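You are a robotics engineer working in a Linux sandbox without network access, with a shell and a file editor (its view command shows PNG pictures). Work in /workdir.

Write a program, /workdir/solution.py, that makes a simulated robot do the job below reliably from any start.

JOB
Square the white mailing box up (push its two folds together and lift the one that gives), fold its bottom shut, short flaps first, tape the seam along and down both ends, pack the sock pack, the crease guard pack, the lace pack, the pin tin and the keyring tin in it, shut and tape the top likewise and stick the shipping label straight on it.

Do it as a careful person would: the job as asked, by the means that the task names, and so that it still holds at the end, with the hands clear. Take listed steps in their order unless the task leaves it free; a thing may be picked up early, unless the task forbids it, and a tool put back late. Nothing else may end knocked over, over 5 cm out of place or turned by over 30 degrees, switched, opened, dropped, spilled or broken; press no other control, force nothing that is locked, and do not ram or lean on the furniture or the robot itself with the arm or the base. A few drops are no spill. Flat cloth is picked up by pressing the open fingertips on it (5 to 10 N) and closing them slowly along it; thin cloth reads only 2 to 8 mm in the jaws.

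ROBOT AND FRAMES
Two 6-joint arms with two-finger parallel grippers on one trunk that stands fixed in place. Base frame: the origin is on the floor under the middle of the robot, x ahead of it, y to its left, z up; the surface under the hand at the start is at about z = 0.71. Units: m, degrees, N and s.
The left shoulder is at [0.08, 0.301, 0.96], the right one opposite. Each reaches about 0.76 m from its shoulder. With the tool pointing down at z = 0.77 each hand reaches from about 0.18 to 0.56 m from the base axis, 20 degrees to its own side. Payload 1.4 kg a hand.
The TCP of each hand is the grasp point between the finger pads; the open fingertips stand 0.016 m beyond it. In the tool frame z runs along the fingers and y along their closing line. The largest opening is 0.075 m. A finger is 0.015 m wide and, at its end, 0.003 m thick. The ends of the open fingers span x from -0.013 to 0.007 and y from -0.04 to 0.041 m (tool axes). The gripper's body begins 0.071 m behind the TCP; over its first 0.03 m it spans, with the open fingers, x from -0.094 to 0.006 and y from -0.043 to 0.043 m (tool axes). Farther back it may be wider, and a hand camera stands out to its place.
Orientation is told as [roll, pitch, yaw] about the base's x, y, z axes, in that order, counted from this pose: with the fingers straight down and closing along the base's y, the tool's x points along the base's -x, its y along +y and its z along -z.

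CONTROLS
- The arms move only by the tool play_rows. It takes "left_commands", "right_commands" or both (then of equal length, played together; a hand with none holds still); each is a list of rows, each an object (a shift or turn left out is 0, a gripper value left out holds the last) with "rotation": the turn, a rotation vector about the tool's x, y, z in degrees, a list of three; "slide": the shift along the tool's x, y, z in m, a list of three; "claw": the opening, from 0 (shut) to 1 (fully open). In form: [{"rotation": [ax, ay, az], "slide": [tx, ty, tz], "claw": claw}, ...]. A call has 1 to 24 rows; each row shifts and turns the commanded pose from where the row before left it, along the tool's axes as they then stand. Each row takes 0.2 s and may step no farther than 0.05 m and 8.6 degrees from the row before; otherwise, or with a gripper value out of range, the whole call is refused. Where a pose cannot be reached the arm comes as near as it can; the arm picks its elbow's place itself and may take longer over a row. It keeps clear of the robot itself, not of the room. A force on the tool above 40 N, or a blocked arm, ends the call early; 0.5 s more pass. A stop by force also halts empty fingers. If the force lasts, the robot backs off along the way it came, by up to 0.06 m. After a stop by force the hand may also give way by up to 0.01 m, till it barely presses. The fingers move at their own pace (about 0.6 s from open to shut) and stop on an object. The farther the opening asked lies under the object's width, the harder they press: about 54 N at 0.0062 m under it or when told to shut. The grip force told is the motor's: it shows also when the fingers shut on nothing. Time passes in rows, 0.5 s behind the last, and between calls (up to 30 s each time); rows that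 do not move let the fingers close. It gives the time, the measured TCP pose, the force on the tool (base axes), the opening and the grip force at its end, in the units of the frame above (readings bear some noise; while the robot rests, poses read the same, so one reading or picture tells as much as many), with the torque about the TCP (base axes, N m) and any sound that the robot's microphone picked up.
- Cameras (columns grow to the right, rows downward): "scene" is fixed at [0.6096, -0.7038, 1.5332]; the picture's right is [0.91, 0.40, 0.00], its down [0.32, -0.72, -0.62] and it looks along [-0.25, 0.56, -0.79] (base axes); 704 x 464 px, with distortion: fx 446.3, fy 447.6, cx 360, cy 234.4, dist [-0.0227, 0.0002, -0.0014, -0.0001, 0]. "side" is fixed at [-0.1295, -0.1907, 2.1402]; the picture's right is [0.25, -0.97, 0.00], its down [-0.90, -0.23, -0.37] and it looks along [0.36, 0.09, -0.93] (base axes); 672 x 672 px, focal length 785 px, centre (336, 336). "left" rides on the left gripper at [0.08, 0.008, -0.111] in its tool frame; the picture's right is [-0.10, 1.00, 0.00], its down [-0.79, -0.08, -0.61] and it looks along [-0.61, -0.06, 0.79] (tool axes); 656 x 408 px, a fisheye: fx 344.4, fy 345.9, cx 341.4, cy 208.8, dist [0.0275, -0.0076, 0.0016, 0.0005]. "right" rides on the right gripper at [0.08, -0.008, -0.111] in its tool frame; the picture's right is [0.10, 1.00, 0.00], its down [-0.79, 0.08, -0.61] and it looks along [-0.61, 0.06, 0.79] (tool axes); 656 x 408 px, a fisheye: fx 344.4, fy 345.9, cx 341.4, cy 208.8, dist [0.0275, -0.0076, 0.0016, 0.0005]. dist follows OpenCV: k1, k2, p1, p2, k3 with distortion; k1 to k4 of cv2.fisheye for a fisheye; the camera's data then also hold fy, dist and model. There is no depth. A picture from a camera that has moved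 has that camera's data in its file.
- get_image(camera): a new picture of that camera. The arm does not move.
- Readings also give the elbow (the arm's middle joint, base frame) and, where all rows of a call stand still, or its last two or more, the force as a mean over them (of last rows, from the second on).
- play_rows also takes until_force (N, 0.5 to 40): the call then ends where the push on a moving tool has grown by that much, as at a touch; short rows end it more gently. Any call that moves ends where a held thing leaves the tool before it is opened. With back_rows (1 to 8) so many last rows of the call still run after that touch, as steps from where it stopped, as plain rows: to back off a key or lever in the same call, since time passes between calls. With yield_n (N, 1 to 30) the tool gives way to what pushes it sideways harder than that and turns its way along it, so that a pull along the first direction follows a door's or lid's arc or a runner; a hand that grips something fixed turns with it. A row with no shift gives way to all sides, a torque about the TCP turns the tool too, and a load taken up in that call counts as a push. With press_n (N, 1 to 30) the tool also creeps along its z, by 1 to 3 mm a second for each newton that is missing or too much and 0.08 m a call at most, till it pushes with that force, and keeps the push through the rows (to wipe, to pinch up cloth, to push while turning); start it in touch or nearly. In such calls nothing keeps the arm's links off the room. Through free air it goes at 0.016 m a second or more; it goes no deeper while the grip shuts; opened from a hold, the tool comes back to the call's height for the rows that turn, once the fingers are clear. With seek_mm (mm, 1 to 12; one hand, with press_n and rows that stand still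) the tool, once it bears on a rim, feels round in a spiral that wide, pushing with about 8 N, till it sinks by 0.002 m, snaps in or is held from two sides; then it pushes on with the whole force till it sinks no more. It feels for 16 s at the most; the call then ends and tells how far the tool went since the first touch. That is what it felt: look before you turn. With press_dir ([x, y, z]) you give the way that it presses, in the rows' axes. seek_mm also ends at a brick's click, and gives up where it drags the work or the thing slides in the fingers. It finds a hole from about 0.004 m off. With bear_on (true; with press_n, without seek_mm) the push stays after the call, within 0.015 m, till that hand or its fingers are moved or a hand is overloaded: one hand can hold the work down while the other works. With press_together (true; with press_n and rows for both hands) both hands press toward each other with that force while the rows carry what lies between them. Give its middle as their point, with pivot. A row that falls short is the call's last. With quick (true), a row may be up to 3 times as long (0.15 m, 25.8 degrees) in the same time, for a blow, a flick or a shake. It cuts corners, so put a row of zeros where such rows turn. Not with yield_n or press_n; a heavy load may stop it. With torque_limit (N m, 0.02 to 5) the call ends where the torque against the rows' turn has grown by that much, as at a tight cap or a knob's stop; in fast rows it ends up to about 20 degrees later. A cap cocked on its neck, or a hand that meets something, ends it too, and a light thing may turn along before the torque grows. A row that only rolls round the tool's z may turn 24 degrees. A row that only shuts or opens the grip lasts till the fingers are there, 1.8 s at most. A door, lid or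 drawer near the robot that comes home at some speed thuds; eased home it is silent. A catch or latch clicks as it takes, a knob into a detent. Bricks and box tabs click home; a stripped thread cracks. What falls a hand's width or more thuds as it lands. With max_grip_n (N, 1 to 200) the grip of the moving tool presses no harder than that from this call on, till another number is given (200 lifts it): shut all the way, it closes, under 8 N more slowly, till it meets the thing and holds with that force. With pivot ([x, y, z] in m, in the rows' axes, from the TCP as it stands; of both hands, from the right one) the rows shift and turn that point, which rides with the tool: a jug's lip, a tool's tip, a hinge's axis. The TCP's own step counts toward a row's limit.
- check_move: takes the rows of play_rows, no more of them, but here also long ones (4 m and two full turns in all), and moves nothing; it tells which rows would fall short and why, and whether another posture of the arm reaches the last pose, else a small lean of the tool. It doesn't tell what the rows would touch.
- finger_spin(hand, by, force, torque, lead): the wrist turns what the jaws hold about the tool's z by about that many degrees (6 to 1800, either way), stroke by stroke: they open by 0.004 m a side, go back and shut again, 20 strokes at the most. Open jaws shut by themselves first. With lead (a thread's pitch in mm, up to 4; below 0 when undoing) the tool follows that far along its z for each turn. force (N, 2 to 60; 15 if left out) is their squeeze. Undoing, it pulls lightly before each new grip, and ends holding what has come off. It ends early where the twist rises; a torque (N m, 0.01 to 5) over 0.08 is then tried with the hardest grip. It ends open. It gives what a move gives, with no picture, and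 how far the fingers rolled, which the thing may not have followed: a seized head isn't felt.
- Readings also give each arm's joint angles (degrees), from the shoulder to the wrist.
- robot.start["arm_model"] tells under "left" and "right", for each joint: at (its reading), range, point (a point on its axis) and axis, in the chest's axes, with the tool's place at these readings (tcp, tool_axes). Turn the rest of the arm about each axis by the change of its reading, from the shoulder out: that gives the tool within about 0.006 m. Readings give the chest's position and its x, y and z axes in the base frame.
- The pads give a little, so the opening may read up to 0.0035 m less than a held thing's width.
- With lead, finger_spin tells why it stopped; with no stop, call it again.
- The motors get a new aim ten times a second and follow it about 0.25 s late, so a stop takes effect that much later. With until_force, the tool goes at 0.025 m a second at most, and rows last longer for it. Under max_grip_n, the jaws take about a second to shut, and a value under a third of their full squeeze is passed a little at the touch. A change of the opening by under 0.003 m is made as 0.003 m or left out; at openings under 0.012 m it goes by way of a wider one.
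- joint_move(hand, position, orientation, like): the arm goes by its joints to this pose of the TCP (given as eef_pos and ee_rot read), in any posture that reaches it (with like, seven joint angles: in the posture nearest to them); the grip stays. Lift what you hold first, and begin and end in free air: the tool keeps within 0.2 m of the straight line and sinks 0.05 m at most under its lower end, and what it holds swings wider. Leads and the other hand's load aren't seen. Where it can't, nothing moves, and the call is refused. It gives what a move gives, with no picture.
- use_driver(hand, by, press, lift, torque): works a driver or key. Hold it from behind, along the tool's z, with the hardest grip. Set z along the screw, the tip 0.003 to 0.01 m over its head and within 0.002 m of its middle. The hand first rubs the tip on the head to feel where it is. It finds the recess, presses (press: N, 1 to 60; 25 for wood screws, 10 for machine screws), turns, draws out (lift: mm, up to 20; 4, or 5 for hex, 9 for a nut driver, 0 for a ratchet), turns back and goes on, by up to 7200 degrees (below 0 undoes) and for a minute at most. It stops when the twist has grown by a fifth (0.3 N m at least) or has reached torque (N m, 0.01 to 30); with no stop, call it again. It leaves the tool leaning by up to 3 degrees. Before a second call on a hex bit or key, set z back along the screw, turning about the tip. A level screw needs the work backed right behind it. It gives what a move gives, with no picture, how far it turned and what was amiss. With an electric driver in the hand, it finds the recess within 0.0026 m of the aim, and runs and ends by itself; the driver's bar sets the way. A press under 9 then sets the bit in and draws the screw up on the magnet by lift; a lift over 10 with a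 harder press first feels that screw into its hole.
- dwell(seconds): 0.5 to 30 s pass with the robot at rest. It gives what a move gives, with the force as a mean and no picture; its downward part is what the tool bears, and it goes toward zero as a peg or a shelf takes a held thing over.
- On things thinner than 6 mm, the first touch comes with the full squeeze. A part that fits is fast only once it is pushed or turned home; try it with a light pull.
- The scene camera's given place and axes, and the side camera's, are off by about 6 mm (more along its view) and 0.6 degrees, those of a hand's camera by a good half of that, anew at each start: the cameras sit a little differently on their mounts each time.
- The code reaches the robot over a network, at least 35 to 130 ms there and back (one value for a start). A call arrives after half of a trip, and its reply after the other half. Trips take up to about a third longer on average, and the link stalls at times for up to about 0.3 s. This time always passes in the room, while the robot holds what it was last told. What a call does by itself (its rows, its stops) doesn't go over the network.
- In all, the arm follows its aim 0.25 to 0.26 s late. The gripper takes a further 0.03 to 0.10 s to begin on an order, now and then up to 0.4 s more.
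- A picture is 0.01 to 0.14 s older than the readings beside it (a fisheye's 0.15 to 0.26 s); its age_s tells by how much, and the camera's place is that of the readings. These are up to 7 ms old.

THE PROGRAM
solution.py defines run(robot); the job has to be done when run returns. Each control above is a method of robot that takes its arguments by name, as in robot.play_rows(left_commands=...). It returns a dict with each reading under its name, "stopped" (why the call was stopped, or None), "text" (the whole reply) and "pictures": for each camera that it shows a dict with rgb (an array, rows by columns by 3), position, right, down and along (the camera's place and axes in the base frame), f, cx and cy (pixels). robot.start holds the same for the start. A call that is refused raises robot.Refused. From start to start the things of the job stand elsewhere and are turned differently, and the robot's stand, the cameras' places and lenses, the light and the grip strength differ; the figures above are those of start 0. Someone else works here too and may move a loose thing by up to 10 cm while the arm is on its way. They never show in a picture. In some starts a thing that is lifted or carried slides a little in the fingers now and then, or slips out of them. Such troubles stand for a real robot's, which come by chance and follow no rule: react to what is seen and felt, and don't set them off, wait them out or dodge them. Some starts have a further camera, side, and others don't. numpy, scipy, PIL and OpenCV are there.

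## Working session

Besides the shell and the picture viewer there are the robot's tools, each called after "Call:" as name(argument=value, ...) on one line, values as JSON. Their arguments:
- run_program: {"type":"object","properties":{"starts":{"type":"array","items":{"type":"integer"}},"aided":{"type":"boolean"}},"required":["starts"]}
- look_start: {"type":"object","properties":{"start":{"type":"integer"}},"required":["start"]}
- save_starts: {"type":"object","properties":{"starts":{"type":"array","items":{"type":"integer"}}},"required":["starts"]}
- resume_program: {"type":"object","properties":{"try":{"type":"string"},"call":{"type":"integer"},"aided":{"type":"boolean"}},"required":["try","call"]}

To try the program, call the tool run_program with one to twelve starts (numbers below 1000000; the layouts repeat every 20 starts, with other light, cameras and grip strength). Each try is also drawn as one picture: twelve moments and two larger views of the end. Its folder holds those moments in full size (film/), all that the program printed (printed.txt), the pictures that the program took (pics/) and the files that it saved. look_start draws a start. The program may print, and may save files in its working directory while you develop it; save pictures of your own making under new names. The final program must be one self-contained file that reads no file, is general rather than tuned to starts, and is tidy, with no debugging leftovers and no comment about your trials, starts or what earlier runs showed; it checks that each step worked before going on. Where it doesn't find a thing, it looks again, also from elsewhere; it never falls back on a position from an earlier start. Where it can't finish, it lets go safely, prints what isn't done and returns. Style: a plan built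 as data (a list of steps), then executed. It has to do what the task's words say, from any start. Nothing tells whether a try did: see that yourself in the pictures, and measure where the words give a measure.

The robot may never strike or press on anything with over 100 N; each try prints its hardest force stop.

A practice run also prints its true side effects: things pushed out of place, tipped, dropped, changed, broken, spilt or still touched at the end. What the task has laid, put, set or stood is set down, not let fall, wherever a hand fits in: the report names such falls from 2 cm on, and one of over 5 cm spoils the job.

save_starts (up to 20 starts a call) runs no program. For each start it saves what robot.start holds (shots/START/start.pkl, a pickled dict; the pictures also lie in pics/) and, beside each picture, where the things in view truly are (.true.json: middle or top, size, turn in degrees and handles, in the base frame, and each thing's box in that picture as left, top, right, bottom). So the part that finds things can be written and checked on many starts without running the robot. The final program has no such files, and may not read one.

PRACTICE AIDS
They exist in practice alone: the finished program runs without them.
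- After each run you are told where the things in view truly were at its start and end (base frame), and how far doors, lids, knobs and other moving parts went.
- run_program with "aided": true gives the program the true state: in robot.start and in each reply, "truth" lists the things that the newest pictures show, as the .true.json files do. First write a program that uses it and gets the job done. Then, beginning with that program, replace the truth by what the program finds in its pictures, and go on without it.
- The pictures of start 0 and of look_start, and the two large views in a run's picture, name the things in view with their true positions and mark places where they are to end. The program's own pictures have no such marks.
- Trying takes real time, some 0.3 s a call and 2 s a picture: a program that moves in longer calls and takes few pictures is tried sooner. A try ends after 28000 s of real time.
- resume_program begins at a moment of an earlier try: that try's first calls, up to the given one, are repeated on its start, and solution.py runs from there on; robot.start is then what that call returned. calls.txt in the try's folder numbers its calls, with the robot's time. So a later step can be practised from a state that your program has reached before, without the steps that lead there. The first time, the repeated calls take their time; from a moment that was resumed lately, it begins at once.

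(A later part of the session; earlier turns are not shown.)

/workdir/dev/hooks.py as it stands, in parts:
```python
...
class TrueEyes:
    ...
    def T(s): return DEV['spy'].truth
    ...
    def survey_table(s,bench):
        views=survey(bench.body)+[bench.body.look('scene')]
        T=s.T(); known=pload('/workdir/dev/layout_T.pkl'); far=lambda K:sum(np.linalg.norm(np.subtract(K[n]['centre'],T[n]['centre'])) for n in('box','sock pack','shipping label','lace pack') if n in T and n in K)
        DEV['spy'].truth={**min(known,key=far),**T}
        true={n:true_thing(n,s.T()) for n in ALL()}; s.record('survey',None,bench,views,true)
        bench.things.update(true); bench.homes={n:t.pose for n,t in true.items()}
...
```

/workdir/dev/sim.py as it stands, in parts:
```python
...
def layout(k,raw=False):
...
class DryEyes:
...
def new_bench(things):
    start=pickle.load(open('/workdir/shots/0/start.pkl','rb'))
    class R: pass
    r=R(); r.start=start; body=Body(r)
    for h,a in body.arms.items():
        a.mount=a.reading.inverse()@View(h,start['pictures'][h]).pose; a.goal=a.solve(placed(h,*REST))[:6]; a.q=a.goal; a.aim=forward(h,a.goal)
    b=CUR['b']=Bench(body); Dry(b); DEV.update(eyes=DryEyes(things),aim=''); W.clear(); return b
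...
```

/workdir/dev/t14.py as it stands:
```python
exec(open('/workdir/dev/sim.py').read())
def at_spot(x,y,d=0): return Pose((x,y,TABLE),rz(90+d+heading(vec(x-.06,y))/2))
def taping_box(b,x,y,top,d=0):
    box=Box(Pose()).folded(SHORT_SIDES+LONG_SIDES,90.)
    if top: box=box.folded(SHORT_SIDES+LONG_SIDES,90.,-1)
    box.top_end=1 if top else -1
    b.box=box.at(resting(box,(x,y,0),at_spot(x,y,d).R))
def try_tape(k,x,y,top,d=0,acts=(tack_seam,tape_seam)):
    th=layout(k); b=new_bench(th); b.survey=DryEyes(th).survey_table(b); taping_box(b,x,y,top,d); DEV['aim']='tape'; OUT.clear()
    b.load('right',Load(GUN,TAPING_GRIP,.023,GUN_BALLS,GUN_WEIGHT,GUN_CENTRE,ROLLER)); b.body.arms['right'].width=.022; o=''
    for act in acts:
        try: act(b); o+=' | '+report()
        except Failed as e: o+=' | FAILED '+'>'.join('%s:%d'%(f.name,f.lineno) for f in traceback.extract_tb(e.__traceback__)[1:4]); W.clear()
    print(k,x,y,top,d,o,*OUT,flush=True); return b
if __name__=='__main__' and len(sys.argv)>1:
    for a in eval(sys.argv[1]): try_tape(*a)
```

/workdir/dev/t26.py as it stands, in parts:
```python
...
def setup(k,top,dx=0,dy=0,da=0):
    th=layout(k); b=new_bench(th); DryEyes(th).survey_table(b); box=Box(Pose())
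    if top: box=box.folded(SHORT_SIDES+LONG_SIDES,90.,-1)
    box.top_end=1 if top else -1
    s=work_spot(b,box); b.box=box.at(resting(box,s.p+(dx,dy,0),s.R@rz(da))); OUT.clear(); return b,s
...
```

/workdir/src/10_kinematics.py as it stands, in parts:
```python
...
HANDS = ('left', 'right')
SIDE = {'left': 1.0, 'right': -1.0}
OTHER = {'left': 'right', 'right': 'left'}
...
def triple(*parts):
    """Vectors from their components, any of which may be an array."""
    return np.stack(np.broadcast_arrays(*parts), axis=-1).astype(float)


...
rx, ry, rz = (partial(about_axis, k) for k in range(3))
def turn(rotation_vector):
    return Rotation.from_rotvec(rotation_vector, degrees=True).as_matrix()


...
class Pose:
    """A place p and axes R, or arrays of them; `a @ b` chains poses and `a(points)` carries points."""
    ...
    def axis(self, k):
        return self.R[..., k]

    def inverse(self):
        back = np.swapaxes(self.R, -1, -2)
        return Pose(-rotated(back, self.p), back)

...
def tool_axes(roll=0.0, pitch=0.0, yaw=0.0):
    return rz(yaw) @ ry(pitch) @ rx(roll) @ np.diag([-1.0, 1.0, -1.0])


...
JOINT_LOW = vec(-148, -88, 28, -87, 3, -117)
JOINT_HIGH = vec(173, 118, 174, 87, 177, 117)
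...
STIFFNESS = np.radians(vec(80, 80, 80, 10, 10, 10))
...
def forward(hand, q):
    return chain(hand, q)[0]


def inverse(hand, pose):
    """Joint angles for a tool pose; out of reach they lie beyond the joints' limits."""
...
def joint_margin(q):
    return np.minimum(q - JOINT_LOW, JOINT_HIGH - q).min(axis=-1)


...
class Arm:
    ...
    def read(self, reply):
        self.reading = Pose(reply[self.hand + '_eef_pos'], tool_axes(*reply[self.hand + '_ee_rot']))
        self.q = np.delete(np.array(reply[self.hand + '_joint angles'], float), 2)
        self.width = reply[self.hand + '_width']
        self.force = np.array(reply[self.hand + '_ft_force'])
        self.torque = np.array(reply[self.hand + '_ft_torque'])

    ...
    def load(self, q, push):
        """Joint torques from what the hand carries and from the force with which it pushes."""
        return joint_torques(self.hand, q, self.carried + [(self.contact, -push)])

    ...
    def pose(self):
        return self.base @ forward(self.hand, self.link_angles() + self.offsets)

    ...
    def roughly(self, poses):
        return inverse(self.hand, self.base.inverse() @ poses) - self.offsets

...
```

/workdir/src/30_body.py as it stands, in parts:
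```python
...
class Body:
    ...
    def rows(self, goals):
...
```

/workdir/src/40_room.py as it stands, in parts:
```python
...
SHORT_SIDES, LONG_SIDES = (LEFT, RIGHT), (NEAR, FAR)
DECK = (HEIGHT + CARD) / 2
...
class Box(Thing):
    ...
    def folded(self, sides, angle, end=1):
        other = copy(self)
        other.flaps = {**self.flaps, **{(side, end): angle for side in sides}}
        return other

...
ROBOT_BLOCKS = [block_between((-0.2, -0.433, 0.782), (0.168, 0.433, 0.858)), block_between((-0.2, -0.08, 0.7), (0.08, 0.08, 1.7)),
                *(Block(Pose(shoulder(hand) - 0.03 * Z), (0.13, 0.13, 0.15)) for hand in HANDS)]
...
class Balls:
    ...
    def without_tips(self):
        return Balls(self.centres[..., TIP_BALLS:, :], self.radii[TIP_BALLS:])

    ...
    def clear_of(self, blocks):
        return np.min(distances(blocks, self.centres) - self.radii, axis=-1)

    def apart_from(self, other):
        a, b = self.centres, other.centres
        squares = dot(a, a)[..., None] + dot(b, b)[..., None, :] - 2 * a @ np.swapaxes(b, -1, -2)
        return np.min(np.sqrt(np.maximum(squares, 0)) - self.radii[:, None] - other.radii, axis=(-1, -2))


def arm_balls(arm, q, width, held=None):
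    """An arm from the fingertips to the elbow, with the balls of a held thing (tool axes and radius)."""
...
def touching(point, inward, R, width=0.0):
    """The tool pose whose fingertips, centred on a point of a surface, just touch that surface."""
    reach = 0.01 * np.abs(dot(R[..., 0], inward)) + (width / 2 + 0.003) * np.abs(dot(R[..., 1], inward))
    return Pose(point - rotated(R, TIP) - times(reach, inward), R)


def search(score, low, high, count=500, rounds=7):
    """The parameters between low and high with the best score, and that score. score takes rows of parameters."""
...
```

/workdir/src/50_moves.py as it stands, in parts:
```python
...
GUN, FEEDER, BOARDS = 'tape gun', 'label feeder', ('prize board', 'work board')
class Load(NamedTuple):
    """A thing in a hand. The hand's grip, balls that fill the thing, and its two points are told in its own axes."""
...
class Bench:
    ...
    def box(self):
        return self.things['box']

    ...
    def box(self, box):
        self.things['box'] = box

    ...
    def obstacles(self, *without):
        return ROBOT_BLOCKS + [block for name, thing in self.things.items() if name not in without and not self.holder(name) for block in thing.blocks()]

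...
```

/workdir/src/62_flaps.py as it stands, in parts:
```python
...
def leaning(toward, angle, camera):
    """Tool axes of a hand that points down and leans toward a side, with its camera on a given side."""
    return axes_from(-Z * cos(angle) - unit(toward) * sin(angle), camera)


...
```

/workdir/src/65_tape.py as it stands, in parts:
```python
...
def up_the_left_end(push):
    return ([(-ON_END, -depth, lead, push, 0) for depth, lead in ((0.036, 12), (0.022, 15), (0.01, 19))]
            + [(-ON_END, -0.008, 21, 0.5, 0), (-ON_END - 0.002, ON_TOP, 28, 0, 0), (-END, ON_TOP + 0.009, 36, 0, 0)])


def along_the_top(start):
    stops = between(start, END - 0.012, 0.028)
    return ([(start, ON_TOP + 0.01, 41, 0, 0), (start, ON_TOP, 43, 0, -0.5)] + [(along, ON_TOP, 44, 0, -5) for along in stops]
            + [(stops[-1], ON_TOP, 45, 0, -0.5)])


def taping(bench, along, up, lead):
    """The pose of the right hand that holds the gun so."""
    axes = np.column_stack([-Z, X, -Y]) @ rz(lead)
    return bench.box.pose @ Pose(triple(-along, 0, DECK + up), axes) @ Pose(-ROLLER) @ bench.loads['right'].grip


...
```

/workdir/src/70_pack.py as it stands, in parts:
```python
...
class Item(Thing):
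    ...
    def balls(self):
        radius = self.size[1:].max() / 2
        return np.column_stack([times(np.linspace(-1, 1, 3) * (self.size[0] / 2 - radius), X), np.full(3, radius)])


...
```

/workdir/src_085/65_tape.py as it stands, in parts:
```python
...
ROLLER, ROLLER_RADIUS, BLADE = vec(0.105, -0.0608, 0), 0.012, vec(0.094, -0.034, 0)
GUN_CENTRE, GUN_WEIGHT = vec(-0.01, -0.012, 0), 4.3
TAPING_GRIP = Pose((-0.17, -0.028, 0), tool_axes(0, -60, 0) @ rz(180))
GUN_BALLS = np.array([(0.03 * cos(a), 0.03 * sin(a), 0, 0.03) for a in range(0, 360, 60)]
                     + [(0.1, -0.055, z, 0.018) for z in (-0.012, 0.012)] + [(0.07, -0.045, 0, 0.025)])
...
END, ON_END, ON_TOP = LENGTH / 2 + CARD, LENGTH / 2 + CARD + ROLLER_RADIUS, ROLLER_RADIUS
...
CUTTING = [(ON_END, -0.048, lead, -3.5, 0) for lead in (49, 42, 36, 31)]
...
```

```bash
cd /workdir; cat > dev/t27.py <<'EOF'
exec(open('/workdir/dev/t26.py').read().split("if __name__")[0])
# where can the left hand bear while the right one tapes
for k,top in eval(sys.argv[1]):
    b,s=setup(k,top); b.box=box=b.box.folded(SHORT_SIDES+LONG_SIDES,90.); body=b.body
    b.load('right',Load(GUN,TAPING_GRIP,.023,GUN_BALLS,GUN_WEIGHT,GUN_CENTRE,ROLLER)); b.body.arms['right'].width=.022
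    legs=[(-ON_END-.03,-.04,13,0,0)]+ONTO_THE_LEFT_END[:1]+up_the_left_end(0)+along_the_top(0.02-END)+DOWN_THE_RIGHT_END[:1]
    gun=b.balls('right',body.arms['right'].roughly(taping(b,*np.transpose(legs)[:3]))); arm=body.arms['left']; room=b.obstacles('box'); push=(14 if top else 17)*-Z
    def parts(rows,side):
        x,lx,ly,spin=rows.T[...,None]
        R=box.pose.R@turn(triple(lx,ly,0).reshape(-1,3))[:,None]@rz(spin)@np.diag([-1.,1,-1])
        q=arm.roughly(touching(box.pose(triple(x,side,DECK)),-Z,R)); balls=b.balls('left',q,0); rest=balls.without_tips(); command=q-arm.load(q,push)/STIFFNESS
        return np.array([m.min(1) for m in (joint_margin(q)/12,rest.clear_of(room)/.02,balls.apart_from(gun)/.025,joint_margin(command)/6,b.balls('left',command,0).clear_of(ROBOT_BLOCKS)/.012-.8)])
    for side in (.075,-.075):
      for lean in (15,25):
        def score(rows): return np.minimum(parts(rows,side).min(0),1)-np.maximum(np.hypot(rows[:,1],rows[:,2])-lean,0)
        best,m=search(score,(-.11,-lean,-lean,-180),(.11,lean,lean,180),count=150)
        print(k,top,side,lean,best.round(3),'%.2f'%m,parts(best[None],side)[:,0].round(2),flush=True)
    q=body.arms['right'].roughly(taping(b,*np.transpose(legs)[:3]))
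    for i in (1,5,8): print('  tool',box.pose.inverse()(forward('right',q[i]).p),'x',(box.pose.R.T@forward('right',q[i]).R).T.round(2).tolist(), 'wrist', box.pose.inverse()(gun.centres[i,-8:][[0,1,2,7]]).round(2).tolist())
EOF
python3 dev/t27.py "[(0,0),(0,1)]" & python3 dev/t27.py "[(17,0),(12,1)]" > /tmp/d2.txt; wait; cat /tmp/d2.txt
```

```text
0 0 0.075 15 [  0.11  -10.582  10.224  -4.773] -0.42 [-0.26  5.93 -0.42 -0.4   5.18]
0 0 0.075 25 [  0.11  -17.864  17.274 -10.617] 0.27 [0.3  5.44 0.27 0.83 3.56]
0 0 -0.075 15 [  0.11    8.293  12.281 -17.815] 0.63 [ 0.66  5.51  0.63  1.61 11.24]
0 0 -0.075 25 [  0.103  10.989  22.265 -17.277] 0.86 [ 0.87  4.65  0.86  2.07 11.42]
  tool [ 0.12  -0.     0.254] x [[0.16, 0.57, -0.8], [0.98, 0.0, 0.19], [0.11, -0.82, -0.56]] wrist [[0.14, 0.09, 0.43], [0.07, 0.12, 0.41], [0.05, 0.13, 0.44], [-0.16, 0.24, 0.36]]
  tool [0.077 0.    0.289] x [[0.29, 0.57, -0.76], [0.93, 0.0, 0.36], [0.21, -0.82, -0.54]] wrist [[0.07, 0.09, 0.46], [0.01, 0.13, 0.44], [-0.02, 0.14, 0.46], [-0.22, 0.26, 0.37]]
  tool [-0.036 -0.     0.284] x [[0.54, 0.57, -0.62], [0.75, 0.0, 0.66], [0.38, -0.82, -0.43]] wrist [[-0.1, 0.09, 0.44], [-0.14, 0.14, 0.4], [-0.16, 0.16, 0.42], [-0.32, 0.35, 0.36]]
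0 1 0.075 15 [  0.11  -10.406  10.51   -0.837] -0.46 [-0.26  3.47 -0.46 -0.41  2.26]
0 1 0.075 25 [  0.11  -17.826  17.511  -5.871] 0.27 [0.27 2.34 0.3  0.72 0.38]
0 1 -0.075 15 [  0.11    6.773  13.36  -16.403] 0.56 [ 2.41  3.61  0.56  4.79 11.64]
0 1 -0.075 25 [  0.11   13.856  20.262 -16.341] 1.00 [ 1.85  2.18  1.04  4.27 11.79]
  tool [0.12  0.    0.254] x [[0.16, 0.57, -0.8], [0.98, 0.0, 0.19], [0.11, -0.82, -0.56]] wrist [[0.14, 0.09, 0.42], [0.07, 0.12, 0.41], [0.05, 0.13, 0.44], [-0.17, 0.24, 0.43]]
  tool [0.077 0.    0.289] x [[0.29, 0.57, -0.76], [0.93, 0.0, 0.36], [0.21, -0.82, -0.54]] wrist [[0.07, 0.09, 0.46], [0.01, 0.12, 0.44], [-0.02, 0.14, 0.46], [-0.24, 0.27, 0.46]]
  tool [-0.036  0.     0.284] x [[0.54, 0.57, -0.62], [0.75, 0.0, 0.66], [0.38, -0.82, -0.43]] wrist [[-0.1, 0.09, 0.44], [-0.14, 0.14, 0.4], [-0.17, 0.16, 0.42], [-0.34, 0.34, 0.45]]
17 0 0.075 15 [  0.11  -11.004  10.172  -7.684] -0.41 [-0.19  6.28 -0.41 -0.23  7.91]
17 0 0.075 25 [  0.043 -25.      0.416  92.161] -0.24 [ 0.12  2.06 -0.24  0.26  2.55]
17 0 -0.075 15 [  0.11    6.319  13.497 -15.628] 0.52 [ 0.55  7.32  0.52  1.13 11.39]
17 0 -0.075 25 [  0.11    9.763  22.997 -12.551] 0.72 [ 0.73  7.46  0.72  1.59 11.65]
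  tool [0.12  0.    0.254] x [[0.16, 0.57, -0.8], [0.98, 0.0, 0.19], [0.11, -0.82, -0.56]] wrist [[0.13, 0.08, 0.43], [0.07, 0.13, 0.41], [0.05, 0.14, 0.43], [-0.14, 0.29, 0.35]]
  tool [0.077 0.    0.289] x [[0.29, 0.57, -0.76], [0.93, -0.0, 0.36], [0.21, -0.82, -0.54]] wrist [[0.06, 0.08, 0.46], [0.01, 0.13, 0.43], [-0.01, 0.15, 0.46], [-0.19, 0.31, 0.37]]
  tool [-0.036  0.     0.284] x [[0.54, 0.57, -0.62], [0.75, -0.0, 0.66], [0.38, -0.82, -0.43]] wrist [[-0.11, 0.09, 0.44], [-0.14, 0.14, 0.4], [-0.15, 0.17, 0.42], [-0.26, 0.4, 0.37]]
12 1 0.075 15 [  0.11  -10.566  10.348  -4.516] -0.42 [-0.21  2.6  -0.42 -0.32  0.79]
12 1 0.075 25 [  0.098 -14.256  17.316 -11.598] -0.28 [ 0.39  2.33 -0.23  0.93 -0.28]
12 1 -0.075 15 [  0.11    6.366  13.471 -17.86 ] 0.37 [ 2.44  2.59  0.37  4.87 11.69]
12 1 -0.075 25 [  0.11   15.397  19.594 -17.114] 0.83 [ 2.    0.87  0.83  4.66 11.74]
  tool [0.12  0.    0.254] x [[0.16, 0.57, -0.8], [0.98, 0.0, 0.19], [0.11, -0.82, -0.56]] wrist [[0.14, 0.09, 0.42], [0.07, 0.12, 0.41], [0.05, 0.13, 0.44], [-0.18, 0.23, 0.44]]
  tool [0.077 0.    0.289] x [[0.29, 0.57, -0.76], [0.93, -0.0, 0.36], [0.21, -0.82, -0.54]] wrist [[0.07, 0.09, 0.46], [0.01, 0.12, 0.44], [-0.02, 0.14, 0.46], [-0.24, 0.25, 0.46]]
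  tool [-0.036  0.     0.284] x [[0.54, 0.57, -0.62], [0.75, -0.0, 0.66], [0.38, -0.82, -0.43]] wrist [[-0.1, 0.09, 0.44], [-0.15, 0.13, 0.4], [-0.17, 0.16, 0.42], [-0.35, 0.33, 0.45]]
```

```bash
cd /workdir; for r in runs/085_start1* runs/084_start100; do echo $r; awk '/MARK tape_the/{f=1} f&&/found box/{print; f=0}' $r/printed.txt | cut -c1-150; done; grep -n "bearing\|spot, weight" src_085/65_tape.py
```

```text
runs/085_start101
    found box 0.354 -0.038 0.846 yaw 92.4 cor 89 top [ 0.  0. -1.] 91,91,90,90 0,0,0,0 off 15 mm 4.0 deg
    found box 0.348 -0.040 0.846 yaw 92.7 cor 89 top [ 0.  0. -1.] 91,90,90,90 0,0,0,0 off 7 mm 0.3 deg
    found box 0.347 -0.038 0.847 yaw 93.5 cor 89 top [ 0. -0. -1.] 91,90,90,90 0,0,0,0 off 2 mm 0.9 deg
runs/085_start102
runs/085_start103
runs/085_start105
    found box 0.354 -0.039 0.846 yaw 92.8 cor 89 top [ 0. -0. -1.] 91,90,90,90 0,0,0,0 off 2 mm 0.3 deg
runs/085_start106
    found box 0.363 -0.047 0.846 yaw 88.7 cor 88 top [ 0. -0. -1.] 91,95,90,90 0,-0,0,0 off 1 mm 0.6 deg
    found box 0.356 0.018 0.762 yaw 85.0 cor 92 top [ 0. -0.  1.] 90,91,90,90 90,90,90,90 off 3 mm 1.3 deg
    found box 0.353 0.017 0.762 yaw 83.3 cor 92 top [-0. -0.  1.] 90,91,90,90 90,90,90,90 off 4 mm 1.7 deg
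    found box 0.358 0.017 0.762 yaw 89.5 cor 92 top [ 0. -0.  1.] 90,91,90,90 90,90,90,90 off 0 mm 0.2 deg
runs/085_start107
    found box 0.396 -0.003 0.849 yaw 96.6 cor 88 top [ 0.  0. -1.] 90,90,90,90 0,0,-1,-1 off 7 mm 0.5 deg
    found box 0.392 -0.001 0.849 yaw 99.2 cor 88 top [ 0.  0. -1.] 90,90,90,90 0,0,-1,-1 off 4 mm 2.6 deg
    found box 0.328 0.007 0.846 yaw 136.3 cor 88 top [ 0. -0. -1.] 90,90,90,90 0,1,-1,-1 off 91 mm 41.2 deg
runs/085_start109
runs/085_start110
    found box 0.369 -0.044 0.846 yaw 94.5 cor 88 top [-0. -0. -1.] 90,90,90,90 0,0,0,0 off 4 mm 2.1 deg
    found box 0.346 -0.034 0.846 yaw 103.9 cor 88 top [ 0. -0. -1.] 90,90,90,90 0,0,0,0 off 25 mm 9.3 deg
    found box 0.358 -0.044 0.846 yaw 92.8 cor 88 top [ 0. -0. -1.] 90,90,90,90 2,0,0,0 off 4 mm 0.3 deg
    found box 0.344 -0.043 0.846 yaw 96.8 cor 88 top [ 0. -0. -1.] 90,90,90,90 2,0,0,0 off 14 mm 4.0 deg
runs/085_start112
    found box 0.306 -0.045 0.846 yaw 107.0 cor 88 top [ 0.  0. -1.] 90,90,90,90 0,-0,0,0 off 46 mm 17.4 deg
    found box 0.297 -0.057 0.846 yaw 100.5 cor 88 top [ 0.  0. -1.] 90,90,90,90 0,1,0,0 off 42 mm 11.3 deg
    found box 0.291 -0.035 0.846 yaw 112.0 cor 88 top [-0.  0. -1.] 90,90,90,90 0,1,0,0 off 58 mm 22.8 deg
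    found box 0.336 -0.061 0.846 yaw 87.9 cor 88 top [ 0. -0. -1.] 90,90,90,90 0,1,0,0 off 5 mm 1.9 deg
runs/085_start113
runs/085_start115
    found box 0.371 -0.040 0.846 yaw 90.5 cor 88 top [ 0.  0. -1.] 91,94,90,90 0,-0,0,0 off 4 mm 0.2 deg
runs/085_start117
    found box 0.425 -0.001 0.846 yaw 93.6 cor 88 top [ 0. -0. -1.] 91,91,90,90 0,-0,0,0 off 3 mm 0.5 deg
    found box 0.403 0.008 0.847 yaw 102.4 cor 88 top [ 0. -0. -1.] 91,91,90,90 0,-0,0,0 off 23 mm 8.8 deg
    found box 0.416 0.055 0.846 yaw 104.6 cor 88 top [-0. -0. -1.] 91,90,90,90 -0,-0,1,0 off 29 mm 0.4 deg
    found box 0.416 -0.004 0.846 yaw 93.8 cor 88 top [ 0. -0. -1.] 91,90,90,90 0,-0,1,0 off 0 mm 0.1 deg
runs/084_start100
    found box 0.368 -0.043 0.846 yaw 87.7 cor 90 top [ 0.  0. -1.] 90,90,90,90 0,-0,0,0 off 1 mm 0.2 deg
    found box 0.363 0.015 0.762 yaw 91.9 cor 90 top [0. 0. 1.] 90,91,90,90 90,90,90,90 off 0 mm 0.1 deg
    found box 0.363 0.015 0.762 yaw 91.9 cor 90 top [-0.  0.  1.] 90,91,90,90 90,90,90,90 off 0 mm 0.1 deg
135:    inside, hold, bearing = box.pose.inverse(), body.goal('right'), body.arms['right'].push[2] * Z
140:        body.must(body.follow({'left': path, 'right': [hold] * len(path)}, {'left': pushes, 'right': bearing - pushes * (1, 1, 0)}, rest=1))
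181:    spot, weight = partial(touching, box.pose((-0.084, 0.075, DECK)), -Z), (14 if box.top[2] > 0 else 17) * -Z
182:    bearing = spot(bench.posture('right', spot, [box], leaning(toward, 12, -along), (15, 12, 35), others=gun, push=weight))
185:    bench.travel({'right': bearing.shifted(0.025 * Z)}, claw=0)
189:    body.move({'right': bearing}, step=0.008)
190:    body.move({'right': bearing}, {'right': weight}, rest=1)
```

```bash
cd /workdir; grep -n "STIFFNESS =\|DEAD_BAND =\|JOINT_LOW\b.*=\|JOINT_HIGH\b.*=" src/10_kinematics.py; cat > dev/t27.py <<'EOF'
exec(open('/workdir/dev/t26.py').read().split("if __name__")[0])
for k,top in eval(sys.argv[1]):
    b,s=setup(k,top); b.box=box=b.box.folded(SHORT_SIDES+LONG_SIDES,90.); body=b.body
    b.load('right',Load(GUN,TAPING_GRIP,.023,GUN_BALLS,GUN_WEIGHT,GUN_CENTRE,ROLLER)); b.body.arms['right'].width=.022
    for phase in (0,1):
      legs=[(-ON_END-.02,-.05,11,0,0)]+ONTO_THE_LEFT_END[:1]+up_the_left_end(0)[:4 if phase==0 else 9]+(along_the_top(0.02-END)+DOWN_THE_RIGHT_END[:1])*phase
      gun=b.balls('right',body.arms['right'].roughly(taping(b,*np.transpose(legs)[:3]))); arm=body.arms['left']; room=b.obstacles('box'); push=(14 if top else 17)*-Z
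      def parts(rows,x,side):
        lx,ly,spin=rows.T[...,None]
        R=box.pose.R@turn(triple(lx,ly,0).reshape(-1,3))[:,None]@rz(spin)@np.diag([-1.,1,-1])
        q=arm.roughly(touching(box.pose((x,side,DECK)),-Z,R)); balls=b.balls('left',q,0); rest=balls.without_tips(); command=q-arm.load(q,push)/STIFFNESS
        parts.balls=balls
        return np.array([m.min(1) for m in (joint_margin(q)/12,rest.clear_of(room)/.02,balls.apart_from(gun)/.025,joint_margin(command)/6,b.balls('left',command,0).clear_of(ROBOT_BLOCKS)/.012-.8)])
      for x in (0.0,.04,.07,.1):
        lean=19; side=-.075
        def score(rows): return np.minimum(parts(rows,x,side).min(0),1)-np.maximum(np.hypot(rows[:,0],rows[:,1])-lean,0)
        best,m=search(score,(-lean,-lean,-180),(lean,lean,180),count=100); p=parts(best[None],x,side)[:,0]
        d=np.linalg.norm(parts.balls.centres[0,0][None,:,None]-gun.centres[:,None],axis=-1)-parts.balls.radii[:,None]-gun.radii
        print(k,top,'phase',phase,x,best.round(),'%.2f'%m,p.round(2),np.unravel_index(d.argmin(),d.shape),flush=True)
print(len(parts.balls.radii),len(gun.radii))
EOF
python3 dev/t27.py "[(0,0),(0,1)]" | sed 's/np.int64//g' & python3 dev/t27.py "[(17,0)]" > /tmp/d2.txt; wait; cat /tmp/d2.txt| sed 's/np.int64//g'
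```

```text
152:JOINT_LOW = vec(-148, -88, 28, -87, 3, -117)
153:JOINT_HIGH = vec(173, 118, 174, 87, 177, 117)
156:STIFFNESS = np.radians(vec(80, 80, 80, 10, 10, 10))
157:DEAD_BAND = vec(0.3, 0.92, 0.8, 0.62, 0.7, 0.55)
210:    return np.minimum(q - JOINT_LOW, JOINT_HIGH - q).min(axis=-1)
0 0 phase 0 0.0 [-13. -11. -34.] -1.53 [-0.68  6.25 -1.53 -1.36 10.11] ((5), (35), (6))
0 0 phase 0 0.04 [ 0. 19. -8.] -0.89 [ 0.69  6.8  -0.88  1.42 11.01] ((0), (35), (9))
0 0 phase 0 0.07 [  1.  19. -13.] -0.08 [ 1.46  6.46 -0.08  2.96 11.22] ((0), (35), (17))
0 0 phase 0 0.1 [  8.  17. -24.] 0.70 [ 0.9   5.21  0.7   2.05 11.26] ((0), (36), (17))
0 0 phase 1 0.0 [-2. 18. -8.] -1.59 [ 0.17  6.77 -1.59  0.4  10.71] ((0), (35), (9))
0 0 phase 1 0.04 [ 0. 19. -9.] -0.89 [ 0.77  6.78 -0.89  1.58 11.01] ((0), (35), (17))
0 0 phase 1 0.07 [  1.  19. -18.] -0.09 [ 1.8   6.33 -0.09  3.67 11.22] ((0), (35), (9))
0 0 phase 1 0.1 [ 10.  16. -15.] 0.69 [ 0.76  5.24  0.69  1.76 11.25] ((0), (36), (17))
0 1 phase 0 0.0 [ -2. -18. 128.] -1.52 [-0.88  5.3  -1.52 -1.43  8.65] ((2), (38), (30))
0 1 phase 0 0.04 [  6.  18. -20.] -0.94 [ 2.08  3.65 -0.94  4.17 11.12] ((0), (36), (15))
0 1 phase 0 0.07 [  6.  18. -20.] -0.19 [ 2.38  3.57 -0.19  4.76 11.39] ((0), (36), (21))
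0 1 phase 0 0.1 [  7.  18. -22.] 0.40 [ 2.68  3.33  0.4   5.56 11.64] ((0), (37), (43))
0 1 phase 1 0.0 [ 17.   8. -33.] -1.52 [-0.81  1.88 -1.52 -1.29 11.64] ((1), (37), (11))
0 1 phase 1 0.04 [ 12.  15. -36.] -0.97 [ 1.53  2.34 -0.97  3.5  11.09] ((0), (37), (21))
0 1 phase 1 0.07 [  7.  18. -17.] -0.20 [ 2.18  3.55 -0.2   4.35 11.38] ((0), (36), (21))
0 1 phase 1 0.1 [  8.  17. -17.] 0.40 [ 2.51  3.32  0.4   5.01 11.64] ((0), (38), (43))
39 51
17 0 phase 0 0.0 [ -1.  18. -43.] -1.50 [-0.8   7.   -1.5  -1.05 11.11] ((1), (35), (5))
17 0 phase 0 0.04 [  0.  19. -10.] -0.79 [ 0.65  7.11 -0.79  1.34 10.94] ((0), (35), (11))
17 0 phase 0 0.07 [  1.  19. -17.] 0.07 [ 1.56  7.24  0.07  2.7  11.16] ((0), (35), (9))
17 0 phase 0 0.1 [  6.  18. -34.] 0.66 [ 0.66  7.31  0.67  1.4  11.41] ((2), (23), (35))
17 0 phase 1 0.0 [  0.  17. -36.] -1.51 [-0.75  6.99 -1.51 -0.93 11.1 ] ((0), (35), (1))
17 0 phase 1 0.04 [ 0. 19. -9.] -0.79 [ 0.57  7.11 -0.79  1.16 10.94] ((0), (35), (11))
17 0 phase 1 0.07 [ 3. 19. -9.] 0.06 [ 0.96  7.24  0.06  1.93 11.16] ((0), (35), (11))
17 0 phase 1 0.1 [  7.  17. -18.] 0.59 [ 0.61  7.32  0.59  1.24 11.41] ((9), (30), (34))
39 51
```

```bash
cd /workdir; sed -n 1,135p src_085/65_tape.py | grep -v '^$' | cut -c1-220 | sed -n '1,32p;60,120p'; cat dev/t22.py; grep -h "grip left\|grip right" runs/085_start*/notes.txt | awk '{$1="";print}' | head -70 | paste - - - - | cut -c1-200
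```

```text
# ---------------------------------------------------------------- the tape gun
# The gun's axes: the origin is in the middle of the roll, x points from the handle to the head, z is up when it lies.
ROLLER, ROLLER_RADIUS, BLADE = vec(0.105, -0.0608, 0), 0.012, vec(0.094, -0.034, 0)
GUN_CENTRE, GUN_WEIGHT = vec(-0.01, -0.012, 0), 4.3
TAPING_GRIP = Pose((-0.17, -0.028, 0), tool_axes(0, -60, 0) @ rz(180))
GUN_BALLS = np.array([(0.03 * cos(a), 0.03 * sin(a), 0, 0.03) for a in range(0, 360, 60)]
                     + [(0.1, -0.055, z, 0.018) for z in (-0.012, 0.012)] + [(0.07, -0.045, 0, 0.025)])
GUN_PARTS = [*(Block(Pose(R=rz(angle)), (0.102, 0.042, 0.056)) for angle in (0, 45, 90, 135)),
             block_between((-0.19, -0.04, -0.029), (-0.04, -0.016, 0.017)), block_between((0.04, -0.075, -0.029), (0.12, -0.02, 0.028))]
def gun_grip(bench, hand):
    """Where the gun lies near the robot, the right hand leans farther, so that its camera clears the trunk."""
    cramped = np.interp(bench.homes[GUN].p[0], (0.335, 0.375), (1, 0))
    return TAPING_GRIP if hand == 'left' else Pose((-0.1, -0.028, 0.008 * cramped), tool_axes(0, 10 + 7 * cramped, 0))
def grip_handle(bench, hand, pose):
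    body = bench.body
    body.settle([hand])
    body.move({hand: pose}, step=0.015)
    body.grip([hand], 0)
    if not 0.016 < body.arms[hand].width < 0.027:
        raise Failed('the handle of the tape gun is not in the hand')
    bench.load(OTHER[hand], None)
    bench.load(hand, Load(GUN, gun_grip(bench, hand), 0.023, GUN_BALLS, GUN_WEIGHT, GUN_CENTRE, ROLLER))
def take_gun(bench):
    find(bench, GUN)
    grip = bench.things[GUN].pose @ gun_grip(bench, 'right')
    bench.travel({'right': grip @ Pose(-0.06 * Z)}, claw=0.05)
    confirm(bench, GUN)
    grip_handle(bench, 'right', grip)
    bench.body.move({'right': grip.shifted(0.09 * Z)}, step=0.012)
    bench.keep_hold('right')
def put_gun_back(bench):
    body, home = bench.body, bench.homes[GUN]
    bench.retire([taker])
    bench.travel({giver: meeting_place(bench) @ bench.loads[giver].grip})
    body.settle([giver])
    look_at_grip(bench, giver)
    grip = body.pose(giver) @ bench.loads[giver].grip.inverse() @ gun_grip(bench, taker)
    bench.travel({taker: grip @ Pose(-0.06 * Z)}, claw=0.06)
    grip_handle(bench, taker, grip)
    body.stay(HANDS, claw={giver: 0.06, taker: 0}, rest=4)
    body.move({giver: body.goal(giver) @ Pose(-0.06 * Z)}, step=0.015)
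    bench.keep_hold(taker)
    bench.retire([giver])
def fetch_gun(bench):
    """Only the right hand reaches the gun, and only the left one can pull it along the seam."""
    if not bench.holder(GUN):
        take_gun(bench)
    pass_gun(bench, 'left')
def return_gun(bench):
    if bench.holder(GUN) == 'left':
        pass_gun(bench, 'right')
    if not bench.holder(GUN):
        take_gun(bench)
    put_gun_back(bench)
def gun_is_home(bench):
    return not bench.holder(GUN) and is_near(bench.things[GUN].pose, bench.homes[GUN], 0.03, 12)
# A leg of a stroke: how far the roller is to the left of the box's middle and above its flaps, by what angle the handle
# goes ahead, and the push to the left and upward. The roller rounds the edges in the air, where a push would throw it off.
END, ON_END, ON_TOP = LENGTH / 2 + CARD, LENGTH / 2 + CARD + ROLLER_RADIUS, ROLLER_RADIUS
DOWN_THE_LEFT_END = [(END, ON_TOP + 0.008, 47, 0, 0), (ON_END + 0.008, 0.004, 52, 0, 0), (ON_END + 0.008, -0.016, 57, 0, 0),
                     (ON_END, -0.018, 57, -0.5, 0)] + [(ON_END, -depth, 57, -4.8, 0) for depth in (0.022, 0.034, 0.046)]
CUTTING = [(ON_END, -0.048, lead, -3.5, 0) for lead in (49, 42, 36, 31)]
def along_the_top(start):
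    stops = between(start, END - 0.012, 0.028)
    return ([(start, ON_TOP + 0.01, 43, 0, 0), (start, ON_TOP, 43, 0, -0.5)] + [(along, ON_TOP, 44, 0, -5) for along in stops]
            + [(stops[-1], ON_TOP, 45, 0, -0.5)])
def taping(bench, along, up, lead):
    """The pose of the left hand that holds the gun so."""
    axes = np.column_stack([-Z, -X, Y]) @ rz(lead)
    return bench.box.pose @ Pose(triple(along, 0, DECK + up), axes) @ Pose(-ROLLER) @ bench.loads['left'].grip
def roll_along(bench, legs, until=None):
    """Run the roller through legs, or till a sound is heard, and steer it along the seam. Gives the leg with that sound.
    The right hand, which bears on the box, pushes back."""
    body, box, arm = bench.body, bench.box, bench.body.arms['left']
    inside, hold, bearing = box.pose.inverse(), body.goal('right'), body.arms['right'].push[2] * Z
exec(open('/workdir/dev/t14.py').read().replace("if __name__","if 0 and __name__"))
# handover dry run
for k in map(int,sys.argv[1:]):
    th=layout(k); b=new_bench(th); DryEyes(th).survey_table(b); taping_box(b,.37,0,0); s=work_spot(b,b.box); taping_box(b,*s.p[:2],0); DEV['aim']='gun'; OUT.clear(); CUR['talk']=1
    _g=grip_gun
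    def grip_gun(bench,hand,gun,grip):
        _g(bench,hand,gun,grip); A={h:arm_balls(a,a.goal,a.width) for h,a in bench.body.arms.items()}
        d=np.linalg.norm(A['left'].centres[:,None]-A['right'].centres,axis=-1)-A['left'].radii[:,None]-A['right'].radii
        OUT.append('  %s took: apart %.0f %s q %s %s'%(hand,d.min()*1000,np.unravel_index(d.argmin(),d.shape),bench.body.arms['left'].goal.round(),bench.body.arms['right'].goal.round()))
    for act in fetch_gun,return_gun:
        try: act(b); OUT.append(act.__name__+' '+report()+' t %.0f'%b.body.robot.t)
        except Failed as e: OUT.append('FAILED %s'%e+'>'.join('%s:%d'%(f.name,f.lineno) for f in traceback.extract_tb(e.__traceback__)[1:4]))
    grip_gun=_g
    print(k,*OUT,sep='\n')
 grip right [ 2. 2. -4.] 73	 grip left [3. 0. 3.] 89	 grip left [-0. -2. 1.] 88	 grip left [ 1. -2. 3.] 39
 grip left [ 0. -0. 2.] 47	 grip left [-2. -3. -2.] 94	 grip right [ 5. -1. -5.] 1	 grip right [ 0. -1. -5.] 73
 grip left [ 6. -1. 2.] 89	 grip left [-0. -3. -1.] 89	 grip left [ 1. 0. -7.] 70	 grip right [-2. 2. -9.] 2
 grip right [ 1. 0. -6.] 85	 grip left [ -1. 3. -10.] 90	 grip left [ 0. 1. -11.] 91	 grip left [ 0. 1. -13.] 89
 grip right [ -2. -1. -18.] 1	 grip right [-2. 0. -7.] 89	 grip left [ 2. 2. -3.] 89	 grip left [-0. 1. -2.] 90
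 grip left [-0. -3. -4.] 105	 grip left [ 1. 2. -2.] 89	 grip right [ 2. -2. -6.] 1	 grip right [-2. 1. -7.] 89
 grip left [ 1. 2. -4.] 89	 grip left [ 3. 2. -3.] 89	 grip right [ -2. -2. -10.] 1	 grip right [ 1. -2. -13.] 72
 grip left [-0. -4. -8.] 91	 grip left [ 1. -2. -9.] 92	 grip left [-2. 0. -6.] 79	 grip left [ 3. 3. -12.] 74
 grip right [ -2. -2. -12.] 2	 grip right [-10. -2. -19.] 63	 grip left [ 4. 3. -9.] 62	 grip left [ -0. 5. -11.] 74
 grip right [ 0. -2. -11.] 2	 grip right [ 2. 1. -12.] 78	 grip left [ -0. 1. -15.] 92	 grip left [ 1. -1. -16.] 93
 grip left [ -1. 4. -17.] 82	 grip right [ -3. -3. -24.] 8	 grip right [ 2. 1. -8.] 78	 grip left [ -1. -0. -14.] 90
 grip left [ 0. -1. -14.] 91	 grip left [ 0. 0. -12.] 90	 grip left [ 0. 3. -18.] 69	 grip right [ 2. -3. -17.] 3
 grip right [ 4. 0. -7.] 75	 grip left [ -2. 3. -13.] 76	 grip left [ -0. 1. -10.] 43	 grip right [-11. 2. -14.] 73
 grip left [ 1. 0. -11.] 84	 grip left [ 0. -1. -12.] 85	 grip left [ 0. 1. -14.] 86	 grip right [ 7. -4. -15.] 7
 grip right [14. 0. -4.] 84	 grip left [ -2. 3. -10.] 85	 grip left [ -4. 2. -11.] 72	 grip right [ -0. -4. -15.] 3
 grip right [-14. -1. -15.] 84	 grip left [ 1. -0. -8.] 84	 grip left [-0. 2. -7.] 61	 grip right [ -0. -4. -14.] 7
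 grip right [ -6. -0. -10.] 86	 grip left [-0. 0. -8.] 85	 grip right [ 3. 1. -8.] 78	 grip left [-0. -0. -2.] 89
 grip left [ 0. -3. -3.] 89	 grip left [ 2. 2. -2.] 74		
```

```bash
cd /workdir; cat > dev/t28.py <<'EOF'
exec(open('/workdir/dev/t14.py').read().replace("if __name__","if 0 and __name__"))
th=layout(0); b=new_bench(th); DryEyes(th).survey_table(b)
def tgrip(hand,gx,lean,flip):
    R=ry(lean)@rz(180*flip)
    if hand=='left': R=np.diag([1,1,-1.])@R@np.diag([1,-1.,1])
    return Pose((gx,-.028,0),R)
def tap(hand,grip,along,up,lead):
    s=SIDE[hand]; axes=np.column_stack([-Z,-s*X,s*Y])@rz(lead)
    return b.box.pose@Pose(triple(s*along,0,DECK+up),axes)@Pose(-ROLLER)@grip
legs=np.array(along_the_top(-0.02)+DOWN_THE_RIGHT_END+CUTTING+[(ON_END+.03,-.04,40,0,0)])
if __name__=='__main__':
  print(tgrip('left',-.17,60,0).R.round(2),(tool_axes(0,-60,0)@rz(180)).round(2))
  for hand in HANDS:
    for flip in (0,1):
        for gx in (-.11,-.17):
            o='%s flip %d gx %.2f:'%(hand,flip,gx)
            for lean in (15,30,45,60):
                J=[];K=[];g=tgrip(hand,gx,lean,flip)
                for x in (.34,.415):
                    for y in (-.06,0):
                        for top in (0,1):
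                            taping_box(b,x,y,top); q=b.body.arms[hand].roughly(tap(hand,g,*legs.T[:3])); m=np.minimum(q-JOINT_LOW,JOINT_HIGH-q)
                            J.append(m.min(0)); K.append(arm_balls(b.body.arms[hand],q,.022).clear_of(ROBOT_BLOCKS).min())
                J=np.min(J,0); o+='  [%d] j%d %.0f k %.0f'%(lean,J.argmin()+1,J.min(),1000*min(K))
            print(o)
EOF
python3 dev/t28.py
```

```text
[[ 0.5   0.    0.87]
 [ 0.   -1.    0.  ]
 [ 0.87  0.   -0.5 ]] [[ 0.5   0.    0.87]
 [ 0.   -1.    0.  ]
 [ 0.87  0.   -0.5 ]]
left flip 0 gx -0.11:  [15] j3 -7 k -50  [30] j3 6 k -8  [45] j3 23 k 52  [60] j4 19 k 67
left flip 0 gx -0.17:  [15] j3 2 k -31  [30] j3 18 k 39  [45] j5 20 k 57  [60] j4 -2 k 67
left flip 1 gx -0.11:  [15] j4 -90 k -76  [30] j6 -29 k -64  [45] j6 -49 k -22  [60] j6 -63 k 52
left flip 1 gx -0.17:  [15] j4 -38 k -69  [30] j6 -38 k -44  [45] j6 -58 k 33  [60] j6 -63 k 82
right flip 0 gx -0.11:  [15] j3 -8 k -54  [30] j3 6 k -8  [45] j5 20 k 24  [60] j4 5 k 34
right flip 0 gx -0.17:  [15] j3 2 k -31  [30] j5 15 k 23  [45] j4 6 k 25  [60] j4 -15 k 41
right flip 1 gx -0.11:  [15] j2 -150 k -102  [30] j6 -40 k -76  [45] j6 -62 k -22  [60] j6 -63 k 36
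right flip 1 gx -0.17:  [15] j4 -38 k -78  [30] j6 -60 k -44  [45] j6 -63 k 32  [60] j6 -63 k 55
```

```bash
cd /workdir
cat > dev/t29.py <<'EOF'
exec(open('/workdir/dev/t28.py').read().split("if __name__=='__main__':\n  print")[0])
for hand,gx,lean in (('left',-.17,52),('right',-.16,38)):
  other=OTHER[hand]; g=tgrip(hand,gx,lean,0); b.load('left',None); b.load('right',None); b.load(hand,Load(GUN,g,.023,GUN_BALLS,GUN_WEIGHT,GUN_CENTRE,ROLLER))
  for x,y,top in ((.34,-.04,1),(.415,0,0),(.415,-.06,1)):
    taping_box(b,x,y,top); box=b.box; o='%s %s'%(hand,(x,y,top))
    for s in (-.02,.02,.05):
        L=np.array(along_the_top(-s)[:4]+[(-s,ON_TOP+.025,43,0,0)]); q=b.body.arms[hand].roughly(tap(hand,g,*L.T[:3])); gun=b.balls(hand,q,.022); o+=' | s %.2f j%.0f k%.0f:'%(s,joint_margin(q).min(),1000*gun.clear_of(ROBOT_BLOCKS).min())
        for p,l,spin,w in ((.085,16,0,.046),(.1,16,0,.046),(.1,16,-60,.0),(.1,16,60,.0)):
            out=SIDE[other]*box.pose.axis(0); q=b.body.arms[other].roughly(touching(box.pose((SIDE[other]*p,0,DECK)),-Z,leaning(out,l,out)@rz(spin*SIDE[other])))
            o+=' %.0f/%.0f'%(1000*b.balls(other,q,w).apart_from(gun).min(),joint_margin(q))
    print(o)
EOF
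python3 dev/t29.py
```

```text
left (0.34, -0.04, 1) | s -0.02 j50 k103: 20/53 32/52 53/51 48/1 | s 0.02 j50 k114: -9/53 0/52 23/51 11/1 | s 0.05 j50 k117: -36/53 -22/52 -4/51 -14/1
left (0.415, 0, 0) | s -0.02 j35 k171: 20/25 32/26 53/23 53/-4 | s 0.02 j38 k166: -9/25 0/26 23/23 16/-4 | s 0.05 j40 k159: -36/25 -22/26 -4/23 -9/-4
left (0.415, -0.06, 1) | s -0.02 j55 k163: 20/46 32/46 53/43 53/-7 | s 0.02 j59 k154: -9/46 0/46 23/43 19/-7 | s 0.05 j61 k145: -36/46 -22/46 -4/43 -7/-7
right (0.34, -0.04, 1) | s -0.02 j32 k52: 20/48 32/49 53/46 47/3 | s 0.02 j32 k61: -9/48 0/49 23/46 10/3 | s 0.05 j32 k78: -36/48 -22/49 -4/46 -15/3
right (0.415, 0, 0) | s -0.02 j55 k160: 20/25 32/26 53/23 53/-4 | s 0.02 j57 k158: -9/25 0/26 23/23 16/-4 | s 0.05 j58 k147: -36/25 -22/26 -4/23 -9/-4
right (0.415, -0.06, 1) | s -0.02 j41 k119: 20/37 32/38 53/34 52/-2 | s 0.02 j40 k123: -9/37 0/38 23/34 15/-2 | s 0.05 j40 k131: -36/37 -22/38 -4/34 -11/-2
```

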